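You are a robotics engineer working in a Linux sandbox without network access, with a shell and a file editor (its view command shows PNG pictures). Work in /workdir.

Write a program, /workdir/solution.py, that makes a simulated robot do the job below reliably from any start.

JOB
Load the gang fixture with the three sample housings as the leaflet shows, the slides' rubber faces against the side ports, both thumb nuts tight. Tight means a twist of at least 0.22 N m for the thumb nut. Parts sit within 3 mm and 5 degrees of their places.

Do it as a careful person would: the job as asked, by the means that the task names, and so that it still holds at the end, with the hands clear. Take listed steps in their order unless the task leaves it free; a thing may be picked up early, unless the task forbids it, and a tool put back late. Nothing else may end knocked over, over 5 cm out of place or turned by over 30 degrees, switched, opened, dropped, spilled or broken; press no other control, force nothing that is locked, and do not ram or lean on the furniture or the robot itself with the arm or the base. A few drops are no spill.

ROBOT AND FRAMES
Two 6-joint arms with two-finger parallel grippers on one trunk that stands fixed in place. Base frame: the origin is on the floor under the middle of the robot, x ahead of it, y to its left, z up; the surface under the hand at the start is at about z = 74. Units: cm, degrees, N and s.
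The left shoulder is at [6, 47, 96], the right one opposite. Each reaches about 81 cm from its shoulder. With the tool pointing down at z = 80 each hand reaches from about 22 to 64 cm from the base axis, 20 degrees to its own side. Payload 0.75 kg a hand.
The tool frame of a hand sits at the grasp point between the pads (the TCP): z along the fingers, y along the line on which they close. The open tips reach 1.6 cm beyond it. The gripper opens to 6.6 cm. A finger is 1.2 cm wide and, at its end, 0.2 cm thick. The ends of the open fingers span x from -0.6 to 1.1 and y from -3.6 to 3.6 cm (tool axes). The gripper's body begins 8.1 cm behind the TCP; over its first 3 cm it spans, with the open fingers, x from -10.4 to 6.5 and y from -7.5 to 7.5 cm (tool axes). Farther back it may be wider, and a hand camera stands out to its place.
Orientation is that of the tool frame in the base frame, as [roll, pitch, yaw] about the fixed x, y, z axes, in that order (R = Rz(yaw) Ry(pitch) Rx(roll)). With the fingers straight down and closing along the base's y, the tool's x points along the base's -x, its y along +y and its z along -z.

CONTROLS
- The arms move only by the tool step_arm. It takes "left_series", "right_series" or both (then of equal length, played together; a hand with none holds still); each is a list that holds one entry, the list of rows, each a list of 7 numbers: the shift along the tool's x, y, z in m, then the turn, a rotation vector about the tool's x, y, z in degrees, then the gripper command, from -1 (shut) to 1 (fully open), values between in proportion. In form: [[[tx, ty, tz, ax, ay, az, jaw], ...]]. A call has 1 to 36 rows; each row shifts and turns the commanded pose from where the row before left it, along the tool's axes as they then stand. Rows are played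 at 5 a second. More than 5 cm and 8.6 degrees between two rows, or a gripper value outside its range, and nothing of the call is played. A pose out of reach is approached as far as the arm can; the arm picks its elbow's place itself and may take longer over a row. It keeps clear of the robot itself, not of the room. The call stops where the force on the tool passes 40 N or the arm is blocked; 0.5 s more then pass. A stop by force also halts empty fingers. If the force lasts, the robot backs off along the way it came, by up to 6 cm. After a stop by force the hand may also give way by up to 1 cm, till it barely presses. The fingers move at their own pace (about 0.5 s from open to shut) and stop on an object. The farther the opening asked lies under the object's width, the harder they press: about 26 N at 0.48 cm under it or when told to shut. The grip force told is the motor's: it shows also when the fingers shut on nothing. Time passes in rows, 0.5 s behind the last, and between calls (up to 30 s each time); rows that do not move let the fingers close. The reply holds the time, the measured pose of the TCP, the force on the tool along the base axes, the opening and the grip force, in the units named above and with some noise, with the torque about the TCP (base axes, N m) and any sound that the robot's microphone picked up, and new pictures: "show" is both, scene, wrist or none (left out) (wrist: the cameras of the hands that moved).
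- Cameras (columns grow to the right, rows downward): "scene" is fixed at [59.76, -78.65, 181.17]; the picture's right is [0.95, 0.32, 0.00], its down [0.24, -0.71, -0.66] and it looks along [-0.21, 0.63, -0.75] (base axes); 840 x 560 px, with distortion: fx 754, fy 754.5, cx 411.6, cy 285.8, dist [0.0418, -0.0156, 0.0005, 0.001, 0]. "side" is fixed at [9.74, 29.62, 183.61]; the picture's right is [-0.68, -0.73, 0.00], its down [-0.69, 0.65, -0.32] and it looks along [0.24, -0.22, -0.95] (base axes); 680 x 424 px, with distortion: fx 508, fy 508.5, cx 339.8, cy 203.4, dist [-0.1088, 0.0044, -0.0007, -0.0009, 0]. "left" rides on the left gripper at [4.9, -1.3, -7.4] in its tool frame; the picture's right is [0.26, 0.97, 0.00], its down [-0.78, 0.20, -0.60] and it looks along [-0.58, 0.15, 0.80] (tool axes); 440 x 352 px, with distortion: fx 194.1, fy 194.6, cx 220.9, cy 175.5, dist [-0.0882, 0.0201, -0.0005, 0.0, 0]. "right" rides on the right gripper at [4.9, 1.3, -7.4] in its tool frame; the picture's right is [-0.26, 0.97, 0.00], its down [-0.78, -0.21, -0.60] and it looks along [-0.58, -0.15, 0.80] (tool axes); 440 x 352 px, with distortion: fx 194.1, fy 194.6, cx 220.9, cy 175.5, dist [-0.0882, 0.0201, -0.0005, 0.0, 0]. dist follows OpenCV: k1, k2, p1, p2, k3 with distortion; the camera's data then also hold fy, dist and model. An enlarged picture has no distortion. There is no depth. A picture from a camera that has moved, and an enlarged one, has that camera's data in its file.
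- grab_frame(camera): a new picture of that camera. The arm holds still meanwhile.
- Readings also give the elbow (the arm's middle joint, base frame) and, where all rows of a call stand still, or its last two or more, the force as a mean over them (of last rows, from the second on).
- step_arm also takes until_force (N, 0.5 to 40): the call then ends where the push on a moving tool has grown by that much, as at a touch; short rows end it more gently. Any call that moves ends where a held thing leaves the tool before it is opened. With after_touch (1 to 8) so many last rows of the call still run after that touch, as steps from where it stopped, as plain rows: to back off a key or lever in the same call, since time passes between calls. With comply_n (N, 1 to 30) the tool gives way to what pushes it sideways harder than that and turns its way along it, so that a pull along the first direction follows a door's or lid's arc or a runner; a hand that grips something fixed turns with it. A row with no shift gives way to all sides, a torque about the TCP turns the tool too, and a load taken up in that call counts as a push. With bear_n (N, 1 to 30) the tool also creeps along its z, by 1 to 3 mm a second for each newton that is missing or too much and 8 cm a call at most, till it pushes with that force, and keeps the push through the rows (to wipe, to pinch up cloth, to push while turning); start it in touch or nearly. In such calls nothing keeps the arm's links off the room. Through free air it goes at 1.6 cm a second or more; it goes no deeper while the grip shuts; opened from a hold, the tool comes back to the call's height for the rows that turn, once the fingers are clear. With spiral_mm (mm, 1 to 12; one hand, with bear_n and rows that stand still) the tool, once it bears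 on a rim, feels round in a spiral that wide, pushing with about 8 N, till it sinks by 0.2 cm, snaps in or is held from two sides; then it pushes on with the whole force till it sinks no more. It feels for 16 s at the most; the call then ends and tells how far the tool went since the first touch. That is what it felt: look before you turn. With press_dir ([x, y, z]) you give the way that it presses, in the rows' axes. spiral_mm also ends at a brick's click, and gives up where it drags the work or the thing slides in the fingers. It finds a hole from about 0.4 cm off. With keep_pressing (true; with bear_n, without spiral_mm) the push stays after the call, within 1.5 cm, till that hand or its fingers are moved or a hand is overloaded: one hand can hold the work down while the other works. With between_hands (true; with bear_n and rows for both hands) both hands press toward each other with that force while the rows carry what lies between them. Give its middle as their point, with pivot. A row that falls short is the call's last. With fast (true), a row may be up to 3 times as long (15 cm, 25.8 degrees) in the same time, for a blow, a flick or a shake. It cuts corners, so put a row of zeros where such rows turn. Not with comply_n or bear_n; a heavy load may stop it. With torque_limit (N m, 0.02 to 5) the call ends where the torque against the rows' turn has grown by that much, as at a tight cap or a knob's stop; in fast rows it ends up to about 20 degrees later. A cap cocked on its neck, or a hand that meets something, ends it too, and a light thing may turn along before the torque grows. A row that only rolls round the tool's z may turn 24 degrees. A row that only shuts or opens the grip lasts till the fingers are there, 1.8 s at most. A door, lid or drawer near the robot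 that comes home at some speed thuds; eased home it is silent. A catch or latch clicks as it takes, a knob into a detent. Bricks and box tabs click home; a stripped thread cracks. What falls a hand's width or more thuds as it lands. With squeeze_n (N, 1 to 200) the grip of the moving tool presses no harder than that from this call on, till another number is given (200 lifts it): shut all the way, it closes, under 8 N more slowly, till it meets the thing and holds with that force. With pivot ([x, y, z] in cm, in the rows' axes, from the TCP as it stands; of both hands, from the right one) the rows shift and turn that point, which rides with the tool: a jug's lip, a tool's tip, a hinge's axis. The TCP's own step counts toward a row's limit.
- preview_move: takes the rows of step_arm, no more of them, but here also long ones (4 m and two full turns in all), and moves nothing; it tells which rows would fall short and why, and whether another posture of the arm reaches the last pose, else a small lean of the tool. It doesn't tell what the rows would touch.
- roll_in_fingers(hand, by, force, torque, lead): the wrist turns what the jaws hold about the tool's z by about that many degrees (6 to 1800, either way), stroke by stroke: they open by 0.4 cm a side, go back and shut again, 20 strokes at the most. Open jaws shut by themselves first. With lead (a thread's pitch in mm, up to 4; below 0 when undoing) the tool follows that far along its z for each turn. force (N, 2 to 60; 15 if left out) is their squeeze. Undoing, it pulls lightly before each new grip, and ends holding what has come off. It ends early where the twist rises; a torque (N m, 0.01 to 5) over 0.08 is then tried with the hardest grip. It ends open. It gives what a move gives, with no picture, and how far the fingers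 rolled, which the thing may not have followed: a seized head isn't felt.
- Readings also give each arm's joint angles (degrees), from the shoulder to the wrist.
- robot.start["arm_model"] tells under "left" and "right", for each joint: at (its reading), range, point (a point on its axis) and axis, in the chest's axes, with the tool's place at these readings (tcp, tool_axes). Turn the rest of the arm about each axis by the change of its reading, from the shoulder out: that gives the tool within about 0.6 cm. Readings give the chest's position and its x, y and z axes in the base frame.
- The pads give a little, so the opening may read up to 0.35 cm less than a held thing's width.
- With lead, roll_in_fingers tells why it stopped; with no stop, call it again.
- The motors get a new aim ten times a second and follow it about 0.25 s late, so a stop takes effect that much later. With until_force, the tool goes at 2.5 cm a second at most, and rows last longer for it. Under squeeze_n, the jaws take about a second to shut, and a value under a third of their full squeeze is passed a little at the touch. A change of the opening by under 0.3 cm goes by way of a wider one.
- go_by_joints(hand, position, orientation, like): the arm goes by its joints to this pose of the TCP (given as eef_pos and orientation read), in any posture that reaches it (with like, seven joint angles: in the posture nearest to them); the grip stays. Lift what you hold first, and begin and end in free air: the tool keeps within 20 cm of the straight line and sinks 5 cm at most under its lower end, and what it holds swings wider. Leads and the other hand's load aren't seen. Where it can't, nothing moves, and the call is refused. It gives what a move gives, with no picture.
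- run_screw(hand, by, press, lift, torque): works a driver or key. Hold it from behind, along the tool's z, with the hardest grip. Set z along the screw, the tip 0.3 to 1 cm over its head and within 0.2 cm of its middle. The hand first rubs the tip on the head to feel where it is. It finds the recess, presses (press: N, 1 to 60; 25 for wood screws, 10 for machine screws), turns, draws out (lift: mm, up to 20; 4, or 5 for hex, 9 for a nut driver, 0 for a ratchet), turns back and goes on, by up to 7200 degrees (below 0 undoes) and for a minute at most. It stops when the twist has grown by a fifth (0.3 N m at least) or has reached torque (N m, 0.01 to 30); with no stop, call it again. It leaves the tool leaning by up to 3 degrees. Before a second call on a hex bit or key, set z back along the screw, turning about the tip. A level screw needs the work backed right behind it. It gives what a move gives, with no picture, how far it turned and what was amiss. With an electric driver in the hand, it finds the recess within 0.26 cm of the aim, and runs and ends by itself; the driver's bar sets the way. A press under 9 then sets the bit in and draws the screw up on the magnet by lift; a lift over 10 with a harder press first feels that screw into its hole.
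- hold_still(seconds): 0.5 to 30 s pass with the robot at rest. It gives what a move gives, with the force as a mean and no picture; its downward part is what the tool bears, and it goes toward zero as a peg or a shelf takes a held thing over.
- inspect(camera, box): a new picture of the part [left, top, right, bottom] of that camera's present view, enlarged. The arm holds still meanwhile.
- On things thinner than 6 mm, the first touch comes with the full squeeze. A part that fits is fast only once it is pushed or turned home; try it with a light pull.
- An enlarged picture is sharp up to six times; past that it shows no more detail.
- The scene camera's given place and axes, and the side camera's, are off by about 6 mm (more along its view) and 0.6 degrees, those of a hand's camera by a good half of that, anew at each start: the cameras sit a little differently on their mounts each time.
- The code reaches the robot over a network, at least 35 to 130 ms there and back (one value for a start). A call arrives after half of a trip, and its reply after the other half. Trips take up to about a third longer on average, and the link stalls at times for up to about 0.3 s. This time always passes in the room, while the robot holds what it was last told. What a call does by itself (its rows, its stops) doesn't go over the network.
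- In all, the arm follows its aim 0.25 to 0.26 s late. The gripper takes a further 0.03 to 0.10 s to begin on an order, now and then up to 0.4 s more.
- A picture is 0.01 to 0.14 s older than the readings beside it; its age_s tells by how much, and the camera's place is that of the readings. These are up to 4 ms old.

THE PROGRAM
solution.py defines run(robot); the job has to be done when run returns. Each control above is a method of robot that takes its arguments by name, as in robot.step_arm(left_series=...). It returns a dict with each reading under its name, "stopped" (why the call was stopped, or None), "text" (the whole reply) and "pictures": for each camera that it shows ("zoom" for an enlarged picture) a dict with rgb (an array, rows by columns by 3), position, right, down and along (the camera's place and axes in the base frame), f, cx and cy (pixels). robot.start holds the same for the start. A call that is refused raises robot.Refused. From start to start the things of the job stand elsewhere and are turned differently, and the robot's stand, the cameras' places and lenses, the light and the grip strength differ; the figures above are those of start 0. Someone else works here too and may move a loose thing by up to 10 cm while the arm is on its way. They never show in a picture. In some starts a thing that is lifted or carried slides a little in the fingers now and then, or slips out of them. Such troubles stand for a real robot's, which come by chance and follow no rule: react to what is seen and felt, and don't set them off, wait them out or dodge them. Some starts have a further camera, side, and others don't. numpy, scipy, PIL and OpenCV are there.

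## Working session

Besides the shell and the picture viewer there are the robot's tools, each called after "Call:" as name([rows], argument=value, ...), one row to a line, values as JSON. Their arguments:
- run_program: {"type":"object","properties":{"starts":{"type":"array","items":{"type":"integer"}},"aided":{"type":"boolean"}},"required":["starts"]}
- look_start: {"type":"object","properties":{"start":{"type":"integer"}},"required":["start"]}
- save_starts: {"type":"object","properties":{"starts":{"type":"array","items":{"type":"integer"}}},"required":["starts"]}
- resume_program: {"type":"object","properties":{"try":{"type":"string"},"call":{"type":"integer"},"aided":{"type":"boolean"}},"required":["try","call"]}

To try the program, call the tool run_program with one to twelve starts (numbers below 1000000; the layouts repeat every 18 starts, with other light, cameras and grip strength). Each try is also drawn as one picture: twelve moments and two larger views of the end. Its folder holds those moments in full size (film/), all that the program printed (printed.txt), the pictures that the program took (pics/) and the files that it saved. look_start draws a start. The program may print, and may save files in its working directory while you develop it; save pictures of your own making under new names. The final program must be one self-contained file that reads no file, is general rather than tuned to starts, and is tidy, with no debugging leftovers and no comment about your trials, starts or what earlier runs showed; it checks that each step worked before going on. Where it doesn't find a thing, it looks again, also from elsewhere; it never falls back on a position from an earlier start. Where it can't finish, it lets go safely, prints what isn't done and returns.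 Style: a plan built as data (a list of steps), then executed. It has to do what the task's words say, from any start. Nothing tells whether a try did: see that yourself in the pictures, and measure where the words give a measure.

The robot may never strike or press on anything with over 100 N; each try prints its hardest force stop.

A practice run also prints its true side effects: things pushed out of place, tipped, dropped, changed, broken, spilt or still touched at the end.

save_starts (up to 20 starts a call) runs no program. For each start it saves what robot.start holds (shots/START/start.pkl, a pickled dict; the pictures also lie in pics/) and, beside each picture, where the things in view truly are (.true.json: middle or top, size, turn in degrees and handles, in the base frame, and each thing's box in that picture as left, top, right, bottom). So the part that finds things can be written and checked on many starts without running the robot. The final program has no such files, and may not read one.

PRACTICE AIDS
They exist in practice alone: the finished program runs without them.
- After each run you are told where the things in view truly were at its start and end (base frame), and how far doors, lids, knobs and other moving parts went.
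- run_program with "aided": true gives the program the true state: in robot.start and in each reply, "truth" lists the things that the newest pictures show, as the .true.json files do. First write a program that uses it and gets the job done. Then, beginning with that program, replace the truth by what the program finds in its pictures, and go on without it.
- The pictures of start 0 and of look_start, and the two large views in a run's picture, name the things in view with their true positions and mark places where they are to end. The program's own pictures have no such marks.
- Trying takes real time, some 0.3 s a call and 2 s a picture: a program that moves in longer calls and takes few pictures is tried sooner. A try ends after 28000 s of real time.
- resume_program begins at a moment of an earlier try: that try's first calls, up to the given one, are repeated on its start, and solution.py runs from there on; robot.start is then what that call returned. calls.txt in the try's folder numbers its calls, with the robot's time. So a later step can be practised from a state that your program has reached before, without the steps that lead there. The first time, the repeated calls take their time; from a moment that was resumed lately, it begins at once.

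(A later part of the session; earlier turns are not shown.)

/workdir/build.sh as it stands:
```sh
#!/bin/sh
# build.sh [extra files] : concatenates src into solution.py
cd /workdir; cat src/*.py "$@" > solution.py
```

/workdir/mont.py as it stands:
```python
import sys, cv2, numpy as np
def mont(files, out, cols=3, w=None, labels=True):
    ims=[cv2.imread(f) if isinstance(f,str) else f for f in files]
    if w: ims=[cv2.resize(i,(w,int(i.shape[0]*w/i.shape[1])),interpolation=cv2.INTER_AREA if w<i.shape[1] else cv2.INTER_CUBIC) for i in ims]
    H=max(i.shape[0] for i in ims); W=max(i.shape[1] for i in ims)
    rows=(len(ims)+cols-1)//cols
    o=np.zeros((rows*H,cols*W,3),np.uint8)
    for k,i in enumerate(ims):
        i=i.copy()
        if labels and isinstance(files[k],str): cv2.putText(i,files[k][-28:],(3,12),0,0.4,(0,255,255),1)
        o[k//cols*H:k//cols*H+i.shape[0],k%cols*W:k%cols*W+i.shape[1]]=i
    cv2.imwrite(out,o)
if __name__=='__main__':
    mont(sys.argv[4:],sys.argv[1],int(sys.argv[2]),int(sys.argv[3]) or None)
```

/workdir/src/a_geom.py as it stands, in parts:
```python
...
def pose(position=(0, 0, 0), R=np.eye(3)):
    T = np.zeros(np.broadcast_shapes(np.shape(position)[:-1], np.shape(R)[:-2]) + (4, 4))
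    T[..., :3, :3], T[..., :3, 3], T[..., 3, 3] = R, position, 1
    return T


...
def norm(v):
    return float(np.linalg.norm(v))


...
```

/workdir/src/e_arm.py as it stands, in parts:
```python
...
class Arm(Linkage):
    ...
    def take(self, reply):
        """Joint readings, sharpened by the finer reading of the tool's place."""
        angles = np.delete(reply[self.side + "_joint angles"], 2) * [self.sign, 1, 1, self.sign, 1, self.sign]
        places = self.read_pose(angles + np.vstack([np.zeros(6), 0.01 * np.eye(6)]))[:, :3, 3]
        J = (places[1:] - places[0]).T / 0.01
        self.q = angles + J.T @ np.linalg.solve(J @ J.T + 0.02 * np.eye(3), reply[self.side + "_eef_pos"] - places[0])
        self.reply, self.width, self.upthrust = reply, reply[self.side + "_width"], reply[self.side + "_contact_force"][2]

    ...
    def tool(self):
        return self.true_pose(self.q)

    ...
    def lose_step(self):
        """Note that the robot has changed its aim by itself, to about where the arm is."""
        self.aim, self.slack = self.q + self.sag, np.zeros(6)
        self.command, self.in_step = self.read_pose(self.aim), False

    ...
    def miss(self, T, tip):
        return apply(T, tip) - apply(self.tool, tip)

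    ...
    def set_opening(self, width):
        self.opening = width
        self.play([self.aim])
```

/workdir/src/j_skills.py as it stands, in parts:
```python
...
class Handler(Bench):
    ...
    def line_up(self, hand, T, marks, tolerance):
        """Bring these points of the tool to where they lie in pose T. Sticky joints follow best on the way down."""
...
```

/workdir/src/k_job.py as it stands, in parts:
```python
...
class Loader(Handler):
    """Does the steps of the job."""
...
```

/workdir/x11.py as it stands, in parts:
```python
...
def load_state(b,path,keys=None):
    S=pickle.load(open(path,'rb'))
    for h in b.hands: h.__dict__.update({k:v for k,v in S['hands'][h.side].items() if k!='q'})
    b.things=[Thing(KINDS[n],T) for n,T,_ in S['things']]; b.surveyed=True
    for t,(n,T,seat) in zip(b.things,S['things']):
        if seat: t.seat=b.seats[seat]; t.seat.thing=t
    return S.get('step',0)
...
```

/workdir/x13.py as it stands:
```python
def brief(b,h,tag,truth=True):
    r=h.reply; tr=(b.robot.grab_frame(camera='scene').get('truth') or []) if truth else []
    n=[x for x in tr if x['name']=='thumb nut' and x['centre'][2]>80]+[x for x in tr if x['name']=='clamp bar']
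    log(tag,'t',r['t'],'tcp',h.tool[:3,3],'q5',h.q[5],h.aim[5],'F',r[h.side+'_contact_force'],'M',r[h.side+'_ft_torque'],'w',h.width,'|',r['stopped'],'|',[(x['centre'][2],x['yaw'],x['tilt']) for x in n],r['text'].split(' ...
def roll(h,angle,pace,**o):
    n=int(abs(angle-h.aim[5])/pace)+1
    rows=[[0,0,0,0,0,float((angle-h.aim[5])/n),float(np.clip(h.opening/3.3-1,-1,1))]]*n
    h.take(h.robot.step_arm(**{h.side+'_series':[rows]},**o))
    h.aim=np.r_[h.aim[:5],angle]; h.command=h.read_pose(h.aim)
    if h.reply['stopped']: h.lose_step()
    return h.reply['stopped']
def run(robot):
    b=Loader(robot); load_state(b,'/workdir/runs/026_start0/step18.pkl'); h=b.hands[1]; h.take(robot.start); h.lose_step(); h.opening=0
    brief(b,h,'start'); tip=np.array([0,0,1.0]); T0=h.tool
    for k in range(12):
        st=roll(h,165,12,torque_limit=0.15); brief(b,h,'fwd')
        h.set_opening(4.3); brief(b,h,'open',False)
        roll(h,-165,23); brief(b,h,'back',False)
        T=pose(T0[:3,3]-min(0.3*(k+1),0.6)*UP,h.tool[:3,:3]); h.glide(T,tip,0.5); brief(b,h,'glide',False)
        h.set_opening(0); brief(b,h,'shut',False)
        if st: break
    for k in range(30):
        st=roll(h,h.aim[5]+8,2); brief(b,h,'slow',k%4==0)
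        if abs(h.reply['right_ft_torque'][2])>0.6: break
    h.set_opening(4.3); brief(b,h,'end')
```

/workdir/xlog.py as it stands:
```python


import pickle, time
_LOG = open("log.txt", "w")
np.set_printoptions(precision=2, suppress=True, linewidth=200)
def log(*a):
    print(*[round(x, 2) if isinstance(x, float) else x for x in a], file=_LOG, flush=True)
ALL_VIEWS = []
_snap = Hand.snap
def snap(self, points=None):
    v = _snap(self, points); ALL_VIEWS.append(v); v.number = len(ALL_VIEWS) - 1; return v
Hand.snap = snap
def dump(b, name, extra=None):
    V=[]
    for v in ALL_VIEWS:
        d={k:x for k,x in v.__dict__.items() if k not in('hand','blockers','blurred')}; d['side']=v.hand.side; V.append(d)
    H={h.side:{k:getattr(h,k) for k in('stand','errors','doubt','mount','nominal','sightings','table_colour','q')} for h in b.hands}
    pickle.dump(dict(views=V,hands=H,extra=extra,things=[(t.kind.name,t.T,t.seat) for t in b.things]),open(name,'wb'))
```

```bash
cd /workdir && cat runs/028_start0/log.txt | sed 's/  */ /g' | cut -c1-220
```

```text
start t 674.4 tcp [ -1.06 -15.64 16.28] q5 17.8 18.17 F [14.2, 13.5, 0.8] M [-0.12, 0.14, -0.03] w 3.26 | None | [(89.4, -31.0, 0), (87.2, 90.0, 0)] 
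fwd t 679.0 tcp [ -1.07 -15.73 16.27] q5 164.0 165.0 F [-12.4, -13.5, -10.6] M [0.06, -0.3, 0.11] w 3.26 | None | [(89.4, -177.0, 0), (87.2, 90.0, 0)] 
open t 680.1 tcp [ -0.98 -15.61 16.32] q5 164.1 165.0 F [12.0, 13.3, -0.6] M [-0.06, 0.0, 0.05] w 4.3 | None | [] 
back t 683.7 tcp [ -1.1 -15.61 16.33] q5 -165.0 -165.0 F [3.0, 3.4, -2.2] M [-0.01, -0.06, -0.04] w 4.3 | None | [] 
glide t 684.4 tcp [ -1.17 -15.63 15.58] q5 -165.4 -165.0 F [11.7, 12.4, 0.6] M [-0.02, 0.07, -0.06] w 4.3 | None | [] 
shut t 685.4 tcp [ -1.09 -15.72 15.51] q5 -165.4 -165.0 F [9.0, 9.0, -0.2] M [-0.01, 0.1, -0.03] w 3.06 | None | [] 
fwd t 687.9 tcp [ -1.14 -15.71 15.48] q5 -119.1 -118.73 F [3.2, 2.7, 1.0] M [-0.35, 0.16, -0.09] w 3.06 | stopped in row 5 (right hand): the torque grew by the amount asked; the commanded pose is now the measured one | [
open t 689.4 tcp [ -1.13 -15.69 15.48] q5 -119.2 -118.73 F [1.6, 2.5, 0.7] M [-0.11, 0.01, 0.01] w 4.3 | None | [] 
back t 690.6 tcp [ -1.03 -15.61 15.52] q5 -164.9 -165.0 F [0.0, 1.0, 1.1] M [0.12, -0.01, -0.11] w 4.3 | None | [] 
glide t 691.4 tcp [ -1.06 -15.64 15.53] q5 -165.1 -165.0 F [0.4, 1.7, 1.0] M [0.14, -0.04, -0.1] w 4.3 | None | [] 
shut t 692.3 tcp [ -1.03 -15.7 15.53] q5 -165.4 -165.0 F [1.2, 2.6, 1.6] M [-0.18, -0.08, -0.12] w 3.02 | None | [] 
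slow t 693.9 tcp [ -1.03 -15.7 15.53] q5 -158.3 -157.0 F [8.3, 7.3, 3.3] M [-0.36, -0.01, 0.11] w 3.02 | None | [(89.4, 131.0, 0), (87.2, 90.0, 0)] 
slow t 695.6 tcp [ -1.04 -15.7 15.53] q5 -150.3 -149.0 F [6.7, 7.8, 4.2] M [-0.34, 0.06, 0.14] w 3.02 | None | [] 
slow t 697.1 tcp [ -1.04 -15.7 15.52] q5 -141.9 -141.0 F [6.4, 7.0, 3.1] M [-0.31, 0.08, 0.15] w 3.02 | None | [] 
slow t 698.7 tcp [ -1.04 -15.7 15.52] q5 -134.2 -133.0 F [7.6, 6.4, 4.0] M [-0.47, 0.11, 0.16] w 3.02 | None | [] 
slow t 700.3 tcp [ -1.06 -15.71 15.52] q5 -126.2 -125.0 F [-9.1, -10.7, 0.1] M [-0.04, -0.21, 0.22] w 3.02 | None | [(89.4, 99.0, 0), (87.2, 90.0, 0)] t: 700.3 left_eef_pos: [41.63, 37.58, 105.39] left_orientation: [-179
slow t 702.0 tcp [ -1.04 -15.7 15.5 ] q5 -118.1 -117.0 F [8.6, 8.3, 3.9] M [-0.36, 0.12, 0.17] w 3.02 | None | [] 
slow t 703.5 tcp [ -1.06 -15.7 15.49] q5 -110.3 -109.0 F [12.0, 10.3, 5.0] M [-0.59, 0.17, 0.15] w 3.02 | None | [] 
slow t 705.1 tcp [ -1.05 -15.7 15.49] q5 -102.1 -101.0 F [3.1, 3.9, 1.9] M [-0.3, 0.07, 0.15] w 3.01 | None | [] 
slow t 706.7 tcp [ -1.06 -15.69 15.48] q5 -94.1 -93.0 F [8.1, 7.3, 4.2] M [-0.16, 0.14, 0.12] w 3.01 | None | [(89.3, 67.0, 0), (87.3, 90.0, 1)] 
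slow t 708.4 tcp [ -1.05 -15.69 15.48] q5 -86.2 -85.0 F [9.1, 8.5, 4.4] M [-0.2, 0.12, 0.17] w 3.01 | None | [] 
slow t 710.0 tcp [ -1.07 -15.7 15.48] q5 -78.2 -77.0 F [7.6, 7.3, 3.6] M [-0.38, 0.23, 0.15] w 3.01 | None | [] 
slow t 711.5 tcp [ -1.07 -15.69 15.48] q5 -70.3 -69.0 F [-8.3, -11.1, 0.5] M [0.04, -0.16, 0.2] w 3.01 | None | [] 
slow t 713.1 tcp [ -1.06 -15.68 15.47] q5 -62.4 -61.0 F [9.9, 10.7, 4.0] M [-0.27, 0.13, 0.16] w 3.01 | None | [(89.3, 35.0, 0), (87.3, 90.0, 2)] 
slow t 714.8 tcp [ -1.08 -15.69 15.47] q5 -54.1 -53.0 F [-8.7, -10.3, 0.6] M [-0.04, -0.17, 0.17] w 3.01 | None | [] t: 714.8 left_eef_pos: [41.63, 37.57, 105.39] left_orientation: [-179.6, 1.3, 180.0] left_contact_fo
slow t 716.4 tcp [ -1.07 -15.69 15.46] q5 -46.2 -45.0 F [10.3, 9.9, 4.4] M [-0.26, 0.15, 0.12] w 3.01 | None | [] 
slow t 717.9 tcp [ -1.08 -15.69 15.47] q5 -38.2 -37.0 F [-8.2, -9.1, -0.2] M [-0.02, -0.32, 0.18] w 3.01 | None | [] t: 717.9 left_eef_pos: [41.63, 37.57, 105.4] left_orientation: [-179.6, 1.3, 180.0] left_contact_for
slow t 719.5 tcp [ -1.06 -15.65 15.46] q5 -30.8 -29.0 F [2.9, 1.4, 0.0] M [0.0, -0.2, 0.63] w 3.02 | None | [(89.3, 3.0, 0), (87.3, 90.0, 3)] 
end t 720.9 tcp [ -1.21 -15.72 15.57] q5 -30.0 -29.0 F [-10.3, -11.3, -1.5] M [0.04, -0.1, 0.1] w 4.32 | None | [(89.3, 3.0, 0), (87.2, 90.0, 0)] 
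```

```bash
cd /workdir && python3 - <<'E'
s=open('x13.py').read()
s=s[:s.index('def run')]+'''def run(robot):
    b=Loader(robot); load_state(b,'/workdir/runs/026_start0/step18.pkl'); h=b.hands[1]; h.take(robot.start); h.lose_step(); h.opening=0
    brief(b,h,'start'); tip=np.array([0,0,1.0]); T0=h.tool
    for k in range(12):
        st=roll(h,165,12,torque_limit=0.25); brief(b,h,'fwd')
        h.set_opening(4.3)
        roll(h,-165,23); brief(b,h,'back',False)
        T=pose(np.r_[T0[:2,3],16.15],h.tool[:3,:3])
        if norm(h.miss(T,tip))>0.28: b.line_up(h,T,tip[None],0.15); brief(b,h,'glide',False)
        h.set_opening(0)
        if st: break
    for k in range(30):
        st=roll(h,h.aim[5]+2,1); brief(b,h,'slow',k%4==0)
        if abs(h.reply['right_ft_torque'][2])>0.7: break
    h.set_opening(4.3); brief(b,h,'end')
'''
s=s.replace("r['text'].split('0, 1.0]]')[-1].replace('\\n',' ')[:100]","[k for k in r if 'sound' in k]").replace("r['stopped']","(r['stopped'] or '')[:60]")
open('x13.py','w').write(s)
E
./build.sh xlog.py x11.py x13.py
```

```text
(no output)
```

Call:
resume_program(try="026_start0", call=505, aided=true)

```text
start 0: the program ran to its end; ended at 799 s after 84 calls; force stops 0; side effects: none; picture: runs/029_start0/film.png
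truly, at the start (base frame, cm): sample housing middle [49.6, 31.9, 79.2], turned 170.0 degrees; blanking slide middle [35.0, -14.3, 79.9], turned -89.0 degrees; sealing sleeve middle [27.8, -2.7, 74.9], turned -15.0 degrees; test nipple middle [34.6, -29.0, 75.8], turned -110.0 degrees; sample housing middle [48.3, 44.1, 79.2], turned -173.0 degrees; blanking slide middle [39.8, -14.2, 79.9], turned -89.0 degrees; sealing sleeve middle [28.8, -10.3, 74.9], turned -6.0 degrees; test nipple middle [64.6, -12.3, 75.8], turned 161.0 degrees; sample housing middle [45.9, 54.2, 79.2], turned 1.0 degrees; blanking slide middle [44.6, -14.2, 79.9], turned -89.0 degrees; sealing sleeve middle [52.1, -15.1, 74.9], turned 171.0 degrees; test nipple middle [35.5, -21.6, 75.8], turned 15.0 degrees; clamp bar middle [33.5, 10.1, 74.6], turned -92.0 degrees; thumb nut middle [33.9, 34.8, 74.9], turned -1.0 degrees; thumb nut middle [33.9, 45.8, 74.9], turned 168.0 degrees; slide holder middle [39.9, -14.2, 75.5], turned -89.0 degrees
truly, at the end (base frame, cm): sample housing middle [45.6, 19.9, 81.4], turned -180.0 degrees; blanking slide middle [53.6, 11.0, 81.5], turned -90.0 degrees; sealing sleeve middle [46.1, 19.9, 84.3], turned -15.0 degrees; sample housing middle [45.6, 2.1, 81.4], turned -180.0 degrees; blanking slide middle [53.6, 20.0, 81.5], turned -90.0 degrees; sealing sleeve middle [46.0, 11.0, 84.3], turned -94.0 degrees; test nipple middle [46.0, 11.0, 85.8], turned -169.0 degrees; sample housing middle [45.5, 11.0, 81.4], turned 180.0 degrees; blanking slide middle [53.6, 2.0, 81.5], turned -90.0 degrees; sealing sleeve middle [46.1, 2.1, 84.3], turned -177.0 degrees; test nipple middle [46.2, 19.9, 85.8], turned -15.0 degrees; clamp bar middle [46.0, 11.1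, 87.2], turned 90.0 degrees; thumb nut middle [46.0, -4.5, 88.8], turned -62.0 degrees; thumb nut middle [33.9, 45.8, 74.9], turned 168.0 degrees; slide holder middle [39.9, -14.2, 75.5], turned -89.0 degrees; nipple holder middle [49.0, -22.0, 75.0], turned -90.0 degrees
```

```bash
cd /workdir && cat runs/029_start0/log.txt | sed 's/  */ /g' | cut -c1-220
```

```text
start t 674.4 tcp [ -1.06 -15.64 16.28] q5 17.8 18.17 F [14.2, 13.5, 0.8] M [-0.12, 0.14, -0.03] w 3.26 | | [(89.4, -31.0, 0), (87.2, 90.0, 0)] []
fwd t 678.6 tcp [ -1.07 -15.73 16.26] q5 163.9 165.0 F [-9.1, -9.9, -9.0] M [-0.06, -0.34, 0.1] w 3.26 | | [(89.4, -177.0, 0), (87.2, 90.0, 0)] []
back t 683.5 tcp [ -1.08 -15.58 16.5 ] q5 -164.8 -165.0 F [8.5, 9.2, -0.1] M [-0.09, 0.06, -0.04] w 4.3 | | [] []
 line up [ 0.02 -0.07 -0.1 ]
glide t 685.4 tcp [ -1.07 -15.57 16.25] q5 -165.3 -165.0 F [5.7, 6.7, 0.5] M [-0.01, 0.04, -0.04] w 4.3 | | [] []
fwd t 693.4 tcp [ -0.99 -15.64 16.14] q5 164.2 165.0 F [10.1, 9.2, 2.6] M [-0.2, -0.14, 0.12] w 3.3 | | [(89.3, -146.0, 0), (87.2, 90.0, 0)] []
back t 698.6 tcp [ -1.14 -15.66 16.36] q5 -164.8 -165.0 F [-4.8, -6.3, -2.1] M [0.04, 0.01, -0.07] w 4.3 | | [] []
fwd t 706.6 tcp [ -1.03 -15.69 16.28] q5 164.1 165.0 F [6.9, 7.0, 3.5] M [-0.06, -0.2, 0.15] w 3.3 | | [(89.2, -114.0, 0), (87.2, 90.0, 0)] []
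back t 711.2 tcp [ -1.01 -15.59 16.49] q5 -164.4 -165.0 F [3.4, 3.0, 1.2] M [-0.02, 0.09, -0.05] w 4.29 | | [] []
 line up [ 0.02 0.06 -0.09]
glide t 714.8 tcp [ -1.08 -15.7 16.24] q5 -164.1 -163.82 F [-1.5, -2.8, 1.1] M [-0.13, -0.01, 0.06] w 4.29 | | [] []
fwd t 721.9 tcp [ -1.02 -15.69 15.98] q5 164.0 165.0 F [6.1, 5.8, 4.2] M [-0.15, -0.21, 0.11] w 3.27 | | [(89.0, -79.0, 0), (87.2, 90.0, 0)] []
back t 726.7 tcp [ -1.13 -15.74 15.89] q5 -164.8 -165.0 F [-5.6, -6.0, -1.3] M [0.01, -0.06, -0.08] w 4.27 | | [] []
 line up [0.07 0. 0.17]
glide t 729.5 tcp [ -1.12 -15.64 15.98] q5 -165.1 -165.0 F [3.4, 3.8, 2.8] M [-0.11, 0.01, -0.09] w 4.27 | | [] []
fwd t 736.6 tcp [ -1.02 -15.72 15.77] q5 164.4 165.0 F [8.2, 7.6, 5.2] M [-0.1, -0.09, 0.09] w 3.18 | | [(88.9, -44.0, 0), (87.2, 90.0, 0)] []
back t 742.1 tcp [ -1.19 -15.74 15.73] q5 -164.4 -165.0 F [-3.8, -4.5, -0.1] M [-0.01, 0.09, -0.03] w 4.31 | | [] []
 line up [ 0.02 -0.05 0.35]
glide t 744.9 tcp [ -1.08 -15.59 15.8 ] q5 -164.4 -163.81 F [4.2, 2.1, 2.4] M [-0.1, -0.01, 0.1] w 4.31 | | [] []
fwd t 752.7 tcp [ -1.03 -15.73 15.54] q5 152.8 153.21 F [2.1, 1.1, 1.1] M [0.0, -0.08, -0.11] w 3.18 | stopped in row 28 (right hand): the torque grew by the amoun | [(88.8, -2.0, 0), (87.2, 90.0, 0)] []
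back t 757.1 tcp [ -0.93 -15.68 15.55] q5 -164.9 -165.0 F [5.1, 6.2, 1.9] M [0.03, 0.1, -0.08] w 4.3 | | [] []
 line up [ 0.04 -0.06 -0.08]
glide t 759.7 tcp [ -1.09 -15.59 16.23] q5 -165.4 -164.18 F [12.4, 13.1, 0.5] M [-0.1, -0.02, 0.05] w 4.3 | | [] []
slow t 762.7 tcp [ -1.13 -15.74 16.21] q5 -163.4 -162.18 F [-11.9, -13.7, -4.4] M [0.02, -0.3, 0.12] w 3.27 | | [(88.8, -3.0, 0), (87.2, 90.0, 0)] []
slow t 764.0 tcp [ -1.12 -15.74 16.2 ] q5 -161.3 -160.18 F [-0.2, 0.8, 0.4] M [-0.14, -0.28, 0.09] w 3.27 | | [] []
slow t 765.2 tcp [ -1.13 -15.74 16.21] q5 -159.3 -158.18 F [0.2, 0.3, 0.7] M [-0.19, -0.2, 0.09] w 3.27 | | [] []
slow t 766.4 tcp [ -1.13 -15.73 16.21] q5 -157.3 -156.18 F [0.3, 0.3, 1.1] M [-0.23, -0.16, 0.07] w 3.27 | | [] []
slow t 767.5 tcp [ -1.14 -15.73 16.21] q5 -155.6 -154.18 F [-8.7, -9.2, -2.4] M [-0.02, -0.21, 0.16] w 3.27 | | [(88.8, -11.0, 0), (87.2, 90.0, 0)] []
slow t 768.8 tcp [ -1.12 -15.72 16.2 ] q5 -153.6 -152.18 F [10.8, 11.7, 2.3] M [-0.39, 0.1, 0.11] w 3.27 | | [] []
slow t 770.2 tcp [ -1.12 -15.72 16.2 ] q5 -151.5 -150.18 F [11.0, 11.5, 2.4] M [-0.4, 0.17, 0.1] w 3.27 | | [] []
slow t 771.3 tcp [ -1.14 -15.72 16.21] q5 -149.5 -148.18 F [-12.2, -13.0, -4.6] M [-0.09, -0.27, 0.13] w 3.27 | | [] []
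slow t 772.5 tcp [ -1.13 -15.72 16.2 ] q5 -147.7 -146.18 F [-0.9, -0.7, -0.1] M [-0.13, -0.22, 0.13] w 3.27 | | [(88.8, -19.0, 0), (87.2, 90.0, 0)] []
slow t 773.8 tcp [ -1.14 -15.72 16.2 ] q5 -145.2 -144.18 F [0.5, 1.2, 0.0] M [-0.2, -0.13, 0.07] w 3.27 | | [] []
slow t 774.9 tcp [ -1.15 -15.73 16.21] q5 -143.3 -142.18 F [-11.6, -13.1, -5.2] M [0.26, -0.16, 0.11] w 3.27 | | [] []
slow t 776.1 tcp [ -1.14 -15.72 16.2 ] q5 -141.3 -140.18 F [13.7, 14.6, 1.4] M [-0.35, 0.13, 0.14] w 3.27 | | [] []
slow t 777.3 tcp [ -1.15 -15.73 16.2 ] q5 -139.2 -138.18 F [-5.9, -6.1, -3.3] M [0.05, -0.07, 0.12] w 3.27 | | [(88.8, -28.0, 0), (87.2, 90.0, 0)] []
slow t 778.6 tcp [ -1.17 -15.72 16.21] q5 -137.0 -136.18 F [-12.0, -12.3, -5.3] M [0.1, -0.12, 0.11] w 3.27 | | [] []
slow t 779.7 tcp [ -1.16 -15.72 16.2 ] q5 -135.1 -134.18 F [-4.5, -4.4, -1.9] M [0.02, -0.14, 0.15] w 3.27 | | [] []
slow t 780.9 tcp [ -1.16 -15.71 16.2 ] q5 -133.3 -132.18 F [10.5, 10.8, -0.1] M [-0.4, 0.04, 0.11] w 3.27 | | [] []
slow t 782.1 tcp [ -1.17 -15.71 16.2 ] q5 -131.2 -130.18 F [-11.3, -12.6, -5.2] M [0.21, -0.24, 0.12] w 3.27 | | [(88.8, -36.0, 0), (87.2, 90.0, 0)] []
slow t 783.4 tcp [ -1.16 -15.7 16.2 ] q5 -129.4 -128.18 F [-6.2, -7.4, -2.5] M [-0.18, -0.18, 0.11] w 3.27 | | [] []
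slow t 784.5 tcp [ -1.16 -15.7 16.2 ] q5 -127.5 -126.18 F [-6.2, -6.4, -2.3] M [-0.15, -0.19, 0.11] w 3.27 | | [] []
slow t 785.7 tcp [ -1.13 -15.69 16.19] q5 -125.4 -124.18 F [8.6, 9.6, -0.5] M [-0.44, 0.08, 0.11] w 3.27 | | [] []
slow t 786.9 tcp [ -1.14 -15.69 16.19] q5 -123.5 -122.18 F [8.8, 9.4, -0.3] M [-0.38, 0.11, 0.12] w 3.27 | | [(88.8, -43.0, 0), (87.2, 90.0, 0)] []
slow t 788.1 tcp [ -1.13 -15.69 16.19] q5 -121.1 -120.18 F [9.4, 9.6, -1.0] M [-0.45, 0.14, 0.11] w 3.27 | | [] []
slow t 789.3 tcp [ -1.14 -15.68 16.19] q5 -119.2 -118.18 F [9.2, 8.6, -0.1] M [-0.42, 0.12, 0.13] w 3.27 | | [] []
slow t 790.5 tcp [ -1.15 -15.68 16.2 ] q5 -117.3 -116.18 F [-6.4, -7.7, -3.2] M [-0.04, 0.04, 0.13] w 3.27 | | [] []
slow t 791.7 tcp [ -1.14 -15.67 16.19] q5 -115.5 -114.18 F [8.9, 8.7, 0.2] M [-0.43, 0.12, 0.12] w 3.27 | | [(88.8, -51.0, 0), (87.2, 90.0, 0)] []
slow t 793.0 tcp [ -1.13 -15.67 16.19] q5 -113.1 -112.18 F [9.8, 8.9, -0.2] M [-0.4, 0.1, 0.12] w 3.27 | | [] []
slow t 794.1 tcp [ -1.15 -15.67 16.2 ] q5 -111.1 -110.18 F [-7.3, -6.6, -3.5] M [-0.09, 0.05, 0.15] w 3.27 | | [] []
slow t 795.3 tcp [ -1.13 -15.66 16.2 ] q5 -109.2 -108.18 F [9.5, 9.4, -1.0] M [-0.42, 0.2, 0.14] w 3.27 | | [] []
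slow t 796.5 tcp [ -1.15 -15.66 16.2 ] q5 -107.3 -106.18 F [-11.8, -12.5, -4.5] M [0.26, -0.19, 0.12] w 3.27 | | [(88.8, -60.0, 0), (87.2, 90.0, 0)] []
slow t 797.8 tcp [ -1.14 -15.65 16.2 ] q5 -105.2 -104.18 F [9.1, 10.1, 0.4] M [-0.45, 0.16, 0.1] w 3.27 | | [] []
end t 798.7 tcp [ -1.24 -15.75 16.3 ] q5 -104.9 -104.18 F [-3.9, -5.8, -2.4] M [0.11, -0.01, 0.11] w 4.3 | | [(88.8, -62.0, 0), (87.2, 90.0, 0)] []
```

```bash
cd /workdir && tail -4 runs/029_start0/calls.txt && python3 - <<'E'
s=open('x13.py').read()
s=s[:s.index('def run')]+'''def run(robot):
    b=Loader(robot); load_state(b,'/workdir/runs/026_start0/step18.pkl'); h=b.hands[1]; h.take(robot.start); h.lose_step(); h.opening=4.3
    brief(b,h,'start'); tip=np.array([0,0,1.0]); T0=h.tool
    done=False
    for k in range(3):
        roll(h,-165,23); brief(b,h,'back',False)
        h.set_opening(0); n=0
        while h.aim[5]<160 and not done:
            m=abs(h.reply['right_ft_torque'][2]); n+=1
            st=roll(h,h.aim[5]+(20 if m<0.2 else 4),4 if m<0.2 else 1); brief(b,h,'slow',n%3==0)
            done=abs(h.reply['right_ft_torque'][2])>0.62
        h.set_opening(4.3); brief(b,h,'end')
        if done: break
'''
open('x13.py','w').write(s)
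E
./build.sh xlog.py x11.py x13.py
```

```text
586 796.5 s grab_frame
587 797.8 s step_arm
588 798.7 s step_arm
589 798.8 s grab_frame
```

Call:
resume_program(try="029_start0", call=588, aided=true)

```text
start 0: the program ran to its end; ended at 889 s after 68 calls; force stops 0; side effects: none; picture: runs/030_start0/film.png
truly, at the start (base frame, cm): sample housing middle [49.6, 31.9, 79.2], turned 170.0 degrees; blanking slide middle [35.0, -14.3, 79.9], turned -89.0 degrees; sealing sleeve middle [27.8, -2.7, 74.9], turned -15.0 degrees; test nipple middle [34.6, -29.0, 75.8], turned -110.0 degrees; sample housing middle [48.3, 44.1, 79.2], turned -173.0 degrees; blanking slide middle [39.8, -14.2, 79.9], turned -89.0 degrees; sealing sleeve middle [28.8, -10.3, 74.9], turned -6.0 degrees; test nipple middle [64.6, -12.3, 75.8], turned 161.0 degrees; sample housing middle [45.9, 54.2, 79.2], turned 1.0 degrees; blanking slide middle [44.6, -14.2, 79.9], turned -89.0 degrees; sealing sleeve middle [52.1, -15.1, 74.9], turned 171.0 degrees; test nipple middle [35.5, -21.6, 75.8], turned 15.0 degrees; clamp bar middle [33.5, 10.1, 74.6], turned -92.0 degrees; thumb nut middle [33.9, 34.8, 74.9], turned -1.0 degrees; thumb nut middle [33.9, 45.8, 74.9], turned 168.0 degrees; slide holder middle [39.9, -14.2, 75.5], turned -89.0 degrees
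truly, at the end (base frame, cm): sample housing middle [45.6, 19.9, 81.4], turned -180.0 degrees; blanking slide middle [53.6, 11.0, 81.5], turned -90.0 degrees; sealing sleeve middle [46.1, 19.9, 84.3], turned -15.0 degrees; test nipple middle [46.1, 2.1, 85.8], turned -172.0 degrees; sample housing middle [45.6, 2.1, 81.4], turned -180.0 degrees; blanking slide middle [53.6, 20.0, 81.5], turned -90.0 degrees; sealing sleeve middle [46.0, 11.0, 84.3], turned -94.0 degrees; test nipple middle [45.9, 11.0, 85.8], turned -169.0 degrees; sample housing middle [45.5, 11.0, 81.4], turned 180.0 degrees; blanking slide middle [53.6, 2.0, 81.5], turned -90.0 degrees; sealing sleeve middle [46.1, 2.1, 84.3], turned -177.0 degrees; test nipple middle [46.1, 19.9, 85.8], turned -15.0 degrees; clamp bar middle [46.1, 11.1, 87.3], turned 90.0 degrees; thumb nut middle [46.0, -4.5, 88.6], turned -43.0 degrees; thumb nut middle [33.9, 45.8, 74.9], turned 168.0 degrees; slide holder middle [39.9, -14.2, 75.5], turned -89.0 degrees
```

```bash
cd /workdir && cat runs/030_start0/log.txt | sed 's/  */ /g' | cut -c1-220
```

```text
start t 798.7 tcp [ -1.25 -15.76 16.33] q5 -104.9 -104.53 F [-5.6, -5.7, -3.2] M [0.1, -0.02, 0.09] w 4.27 | | [(88.8, -62.0, 0), (87.2, 90.0, 0)] []
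back t 800.4 tcp [ -1.12 -15.6 16.29] q5 -164.9 -165.0 F [0.7, 0.4, -1.3] M [0.04, -0.02, -0.06] w 4.27 | | [] []
slow t 803.1 tcp [ -1.15 -15.72 16.28] q5 -145.6 -145.0 F [-11.4, -11.1, -2.9] M [-0.14, -0.13, 0.12] w 3.26 | | [] []
slow t 804.9 tcp [ -1.15 -15.7 16.28] q5 -125.8 -125.0 F [3.6, 4.3, -0.2] M [-0.4, 0.03, 0.13] w 3.26 | | [] []
slow t 806.7 tcp [ -1.15 -15.66 16.28] q5 -105.9 -105.0 F [12.2, 13.6, 0.8] M [-0.44, 0.2, 0.15] w 3.26 | | [(88.8, -121.0, 0), (87.2, 90.0, 0)] []
slow t 808.7 tcp [ -1.15 -15.64 16.28] q5 -85.6 -85.0 F [1.1, 1.5, -0.4] M [-0.11, 0.13, 0.12] w 3.3 | | [] []
slow t 810.5 tcp [ -1.13 -15.62 16.27] q5 -65.8 -65.0 F [11.6, 11.9, 0.1] M [-0.13, 0.35, 0.13] w 3.3 | | [] []
slow t 812.2 tcp [ -1.13 -15.63 16.31] q5 -45.5 -45.0 F [-8.9, -9.9, -4.2] M [0.15, -0.13, 0.11] w 3.3 | | [(88.8, 178.0, 0), (87.2, 90.0, 0)] []
slow t 814.3 tcp [ -1.09 -15.61 16.3 ] q5 -25.6 -25.0 F [10.0, 8.9, 1.8] M [0.02, 0.35, 0.11] w 3.29 | | [] []
slow t 816.1 tcp [ -1.06 -15.6 16.3 ] q5 -5.8 -5.0 F [-8.6, -9.6, -3.7] M [0.17, -0.17, 0.12] w 3.29 | | [] []
slow t 817.9 tcp [ -1.03 -15.61 16.3 ] q5 14.1 15.0 F [-9.3, -10.8, -4.6] M [-0.06, -0.24, 0.08] w 3.29 | | [(88.7, 118.0, 0), (87.2, 90.0, 0)] []
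slow t 819.7 tcp [ -1.01 -15.63 16.29] q5 34.2 35.0 F [5.5, 5.1, -0.7] M [-0.2, -0.29, 0.09] w 3.29 | | [] []
slow t 821.5 tcp [ -1.02 -15.67 16.27] q5 53.9 55.0 F [14.5, 13.8, 3.1] M [-0.45, 0.16, 0.12] w 3.29 | | [] []
slow t 823.3 tcp [ -1.01 -15.7 16.25] q5 73.9 75.0 F [14.4, 14.2, 2.6] M [-0.41, 0.27, 0.14] w 3.29 | | [(88.7, 58.0, 0), (87.2, 90.0, 0)] []
slow t 825.1 tcp [ -1. -15.71 16.26] q5 94.1 95.0 F [14.1, 15.0, 2.0] M [-0.37, 0.25, 0.11] w 3.29 | | [] []
slow t 826.9 tcp [ -1.01 -15.72 16.26] q5 114.0 115.0 F [0.0, -0.6, -0.6] M [-0.02, -0.2, 0.09] w 3.29 | | [] []
slow t 828.8 tcp [ -1.05 -15.73 16.24] q5 134.0 135.0 F [-9.5, -10.0, -3.8] M [0.16, -0.23, 0.13] w 3.29 | | [(88.7, -2.0, 0), (87.2, 90.0, 0)] []
slow t 830.6 tcp [ -1.06 -15.74 16.24] q5 153.7 155.0 F [-8.4, -9.1, -2.6] M [-0.04, -0.24, 0.14] w 3.29 | | [] []
slow t 832.4 tcp [ -1.08 -15.73 16.23] q5 173.7 175.0 F [0.2, -0.5, 0.1] M [-0.16, -0.16, 0.12] w 3.28 | | [] []
end t 833.4 tcp [ -1.12 -15.8 16.6 ] q5 174.1 175.0 F [-6.4, -6.9, -2.0] M [0.1, -0.05, 0.08] w 4.27 | | [(88.7, -42.0, 0), (87.2, 90.0, 0)] []
back t 837.1 tcp [ -1.09 -15.76 16.52] q5 -164.8 -165.0 F [-4.8, -6.2, -3.1] M [0.07, -0.03, -0.06] w 4.27 | | [] []
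slow t 840.3 tcp [ -1.11 -15.72 16.51] q5 -146.0 -145.0 F [10.1, 10.4, 1.6] M [-0.47, 0.04, 0.09] w 3.2 | | [] []
slow t 842.1 tcp [ -1.12 -15.72 16.52] q5 -126.1 -125.0 F [-3.9, -4.2, 0.2] M [-0.09, 0.06, 0.12] w 3.2 | | [] []
slow t 844.1 tcp [ -1.13 -15.69 16.53] q5 -106.0 -105.0 F [1.4, 1.6, 0.3] M [-0.33, 0.24, 0.12] w 3.2 | | [(88.7, -101.0, 0), (87.2, 90.0, 0)] []
slow t 846.0 tcp [ -1.12 -15.67 16.53] q5 -86.0 -85.0 F [-2.3, -3.8, -0.3] M [-0.03, 0.06, 0.13] w 3.2 | | [] []
slow t 848.0 tcp [ -1.1 -15.65 16.52] q5 -66.1 -65.0 F [12.9, 13.1, 3.0] M [-0.25, 0.47, 0.11] w 3.2 | | [] []
slow t 849.8 tcp [ -1.1 -15.64 16.52] q5 -46.2 -45.0 F [-9.8, -10.3, -4.0] M [0.16, -0.26, 0.11] w 3.2 | | [(88.6, -161.0, 0), (87.3, 90.0, 1)] []
slow t 851.7 tcp [ -1.09 -15.62 16.48] q5 -26.1 -25.0 F [-11.0, -10.4, -3.8] M [0.09, -0.28, 0.16] w 3.2 | | [] []
slow t 853.4 tcp [ -1.05 -15.62 16.47] q5 -6.3 -5.0 F [-2.7, -2.7, 0.1] M [0.08, -0.32, 0.11] w 3.2 | | [] []
slow t 855.5 tcp [ -1.03 -15.63 16.48] q5 14.0 15.0 F [0.5, 0.0, -0.4] M [0.04, -0.27, 0.13] w 3.2 | | [(88.6, 139.0, 0), (87.3, 90.0, 1)] []
slow t 857.4 tcp [ -1.01 -15.64 16.47] q5 33.7 35.0 F [13.0, 11.4, 2.1] M [-0.41, 0.0, 0.1] w 3.2 | | [] []
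slow t 859.1 tcp [ -1.03 -15.65 16.5 ] q5 53.6 55.0 F [-7.5, -8.3, -3.5] M [-0.23, -0.2, 0.12] w 3.2 | | [] []
slow t 860.9 tcp [ -1.01 -15.68 16.49] q5 73.7 75.0 F [-2.9, -3.9, -0.3] M [-0.3, -0.05, 0.1] w 3.2 | | [(88.6, 79.0, 0), (87.4, 90.0, 1)] []
slow t 862.8 tcp [ -1.02 -15.7 16.48] q5 93.8 95.0 F [-10.8, -13.6, -4.0] M [0.15, -0.4, 0.15] w 3.2 | | [] []
slow t 864.6 tcp [ -1.02 -15.73 16.46] q5 113.7 115.0 F [2.1, 0.4, -0.1] M [0.04, 0.0, 0.13] w 3.2 | | [] []
slow t 866.4 tcp [ -1.05 -15.74 16.46] q5 133.6 135.0 F [-11.0, -11.7, -2.7] M [0.19, -0.24, 0.13] w 3.2 | | [(88.6, 19.0, 0), (87.4, 90.0, 1)] []
slow t 868.2 tcp [ -1.04 -15.75 16.44] q5 153.5 155.0 F [-2.5, -2.5, -0.2] M [-0.09, -0.18, 0.19] w 3.2 | | [] []
slow t 870.0 tcp [ -1.06 -15.75 16.44] q5 173.2 175.0 F [6.6, 6.6, -0.5] M [-0.26, -0.06, 0.33] w 3.2 | | [] []
end t 871.0 tcp [ -1.12 -15.74 16.52] q5 173.9 175.0 F [-6.0, -7.2, -2.7] M [0.08, 0.01, 0.1] w 4.32 | | [(88.6, -20.0, 0), (87.4, 90.0, 1)] []
back t 874.7 tcp [ -1.1 -15.68 16.41] q5 -165.4 -165.0 F [4.1, 4.9, -0.1] M [-0.08, 0.03, -0.06] w 4.32 | | [] []
slow t 878.1 tcp [ -1.09 -15.73 16.42] q5 -147.0 -145.0 F [-7.6, -8.8, -1.0] M [0.14, -0.02, 0.45] w 3.18 | | [] []
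slow t 879.6 tcp [ -1.09 -15.71 16.42] q5 -143.1 -141.0 F [7.8, 6.5, 0.0] M [-0.19, 0.07, 0.48] w 3.18 | | [] []
slow t 881.2 tcp [ -1.09 -15.7 16.42] q5 -139.2 -137.0 F [9.9, 10.7, 1.7] M [-0.14, 0.0, 0.55] w 3.22 | | [(88.6, -35.0, 0), (87.3, 90.0, 1)] []
slow t 882.9 tcp [ -1.07 -15.7 16.43] q5 -135.1 -133.0 F [2.7, 2.0, 0.4] M [0.17, -0.03, 0.61] w 3.22 | | [] []
slow t 884.5 tcp [ -1.05 -15.72 16.44] q5 -131.3 -129.0 F [13.2, 13.3, 2.9] M [-0.26, 0.09, 0.55] w 3.24 | | [] []
slow t 886.0 tcp [ -1. -15.72 16.46] q5 -127.4 -125.0 F [13.4, 12.5, 3.9] M [-0.35, 0.14, 0.55] w 3.22 | | [(88.6, -42.0, 0), (87.3, 90.0, 1)] []
slow t 887.7 tcp [ -0.93 -15.74 16.46] q5 -123.2 -121.0 F [-5.7, -8.3, -3.9] M [0.32, -0.18, 0.63] w 3.27 | | [] []
end t 889.0 tcp [ -1. -15.81 17.06] q5 -122.2 -121.0 F [-9.9, -10.7, -3.0] M [0.03, -0.09, 0.09] w 4.29 | | [(88.6, -43.0, 0), (87.3, 90.0, 1)] []
```

```bash
cd /workdir
for r in runs/02[0-6]_start*; do echo $r $(stat -c %y $r/calls.txt | cut -c12-19) $(ls -tr $r | head -1) $(stat -c %y $r/$(ls -tr $r | head -1) | cut -c12-19) $(tail -1 $r/calls.txt); done; grep -h "STEP" runs/026_start0/log.txt | tail -4; nproc; cat dev.py | head -60
```

```text
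runs/020_start0 00:00:00 film.png 00:00:00 163 193.9 s grab_frame
runs/020_start12 00:00:00 film.png 00:00:00 195 238.1 s grab_frame
runs/021_start0 00:00:00 film.png 00:00:00 248 333.8 s grab_frame
runs/021_start12 00:00:00 film.png 00:00:00 202 264.1 s grab_frame
runs/022_start0 00:00:00 film.png 00:00:00 276 358.0 s grab_frame
runs/023_start0 00:00:00 film.png 00:00:00 354 480.6 s grab_frame
runs/023_start12 00:00:00 film.png 00:00:00 162 215.7 s grab_frame
runs/024_start0 00:00:00 film.png 00:00:00 419 623.9 s grab_frame
runs/025_start0 00:00:00 film.png 00:00:00 414 545.4 s grab_frame
runs/026_start0 00:00:00 film.png 00:00:00 520 735.2 s grab_frame
STEP 16 load right nipple t 553.9 cpu 3.62
STEP 17 load bar t 583.5 cpu 4.9
STEP 18 load right nut t 619.6 cpu 6.77
STEP 19 load left nut t 718.1 cpu 14.07
2
import os
os.environ['OMP_NUM_THREADS']=os.environ['OPENBLAS_NUM_THREADS']='1'
from scipy.optimize import least_squares
import glob, pickle, json, time
for f in sorted(glob.glob('/workdir/src/[a-z]_*.py')): exec(compile(open(f).read(),f,'exec'))
from mont import mont
def overlay(view,shape,T,k=1,col=(0,255,0),im=None,gamma=0.6,step=2.):
    if im is None:
        im=(255*(view.rgb/255.)**gamma).astype(np.uint8)[...,::-1].copy()
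        im=cv2.resize(im,None,fx=k,fy=k,interpolation=cv2.INTER_CUBIC)
    _,px,_=shape.visible_edges(view,T,step)
    for u in (px+.5)*k-.5:
        im[int(round(u[1]))%im.shape[0],int(round(u[0]))%im.shape[1]]=col
    return im
def load(p): return pickle.load(open(p,'rb'))
np.set_printoptions(precision=2,suppress=True,linewidth=170)
def bundle(make,P,free,items,reaches=(6,4,3,2,2),psig=0.15,step=4.,verbose=True):
    """items: dicts with view,T,sig ; refines P (dict) and the poses."""
    P=dict(P); P00=dict(P)
    for it in items: it.setdefault('T0',it['T'].copy()); it.setdefault('tw',np.zeros(6))
    for reach in reaches:
        S=make(P); Ss=[make({**P,k:P[k]+1e-5}) for k in free]; n=len(free); N=n+6*len(items)
        blocks=[]
        for i,it in enumerate(items):
            v,T=it['view'],it['T']; eye=apply(inverse(T),v.eye); sp=step*v.pixel_size(apply(T,S.middle))*1.00137
            X,D=S.edges(eye,sp); keep=v.inside(v.project(apply(T,X)),3)
            keep[keep]=~S.bulk.hides(eye,X[keep])&~v.blockers.hides(v.eye,apply(T,X[keep]))
            px=v.project(apply(T,X[keep])); nr=unit(v.project(apply(T,(X+.01*D)[keep]))-px)[:,::-1]*[1,-1]
            J=np.zeros((len(px),n+6))
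            for j,Sj in enumerate(Ss):
                Xj=Sj.edges(eye,sp)[0]
                if len(Xj)==len(X): J[:,j]=((v.project(apply(T,Xj[keep]))-px)*nr).sum(1)/1e-5
            for j in range(6): J[:,n+j]=((v.project(apply(twisted(it['T0'],it['tw']+.001*np.eye(6)[j],it['T0'][:3,3]),X[keep]))-px)*nr).sum(1)/.001
            blocks.append((np.r_[:n,n+6*i:n+6*i+6],J,*v.edge_peaks(px,nr,reach+1,1))); v.blurred={}
            if not len(px): blocks.pop()
        pr=np.r_[np.full(n,psig),np.concatenate([it['sig'] for it in items])]**-2.
        cur=np.r_[[P[k]-P00[k] for k in free],np.concatenate([it['tw'] for it in items])]; d=np.zeros(N)
        for width in np.geomspace(.6*reach,.3*reach,4):
            H=np.diag(pr); g=-pr*cur; sh=[]
            for idx,J,off,st in blocks:
                miss=off-(J@d[idx])[:,None]; W=st*np.exp(-.5*(miss/width)**2); b=np.arange(len(J)),W.argmax(1); w=W[b]/(2*width)**2
                H[np.ix_(idx,idx)]+=J.T@(J*w[:,None]); g[idx]+=J.T@(w*off[b]); sh.append(((abs(miss[b])<1.1)&(st[b]>.33)).mean())
            d=np.linalg.solve(H,g)
        for j,k in enumerate(free): P[k]+=d[j]
        for i,it in enumerate(items): it['tw']=it['tw']+d[n+6*i:n+6*i+6]; it['T']=twisted(it['T0'],it['tw'],it['T0'][:3,3]); it['share']=sh[i]
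        if verbose: print(reach,np.mean(sh))
    sd=np.sqrt(np.diag(np.linalg.inv(H)))
    print(', '.join(f'{k}={P[k]:.3f}'+(f'(?{sd[j]:.2f})' if sd[j]>.02 else '') for j,k in enumerate(free)))
    return P
def log(*a): print(*[round(x, 2) if isinstance(x, float) else x for x in a])
KINDS={k.name:k for k in globals().values() if isinstance(k,Kind)}
class FakeRobot:
    def __init__(s,n=0): s.start=load(f'/workdir/shots/{n}/start.pkl')
    def grab_frame(s,camera): return dict(pictures={camera:s.start['pictures'][camera]})
def restore(run,name='state.pkl',cls=None):
    S=load(f'/workdir/runs/{run}/{name}'); b=(cls or Bench)(FakeRobot()); H={h.side:h for h in b.hands}
    for k,d in S['hands'].items(): H[k].__dict__.update(d)
    if run.startswith('016'):
        for h in b.hands: h.stand=shifted(h.stand,0.2*UP)
    for d in S['views']:
```

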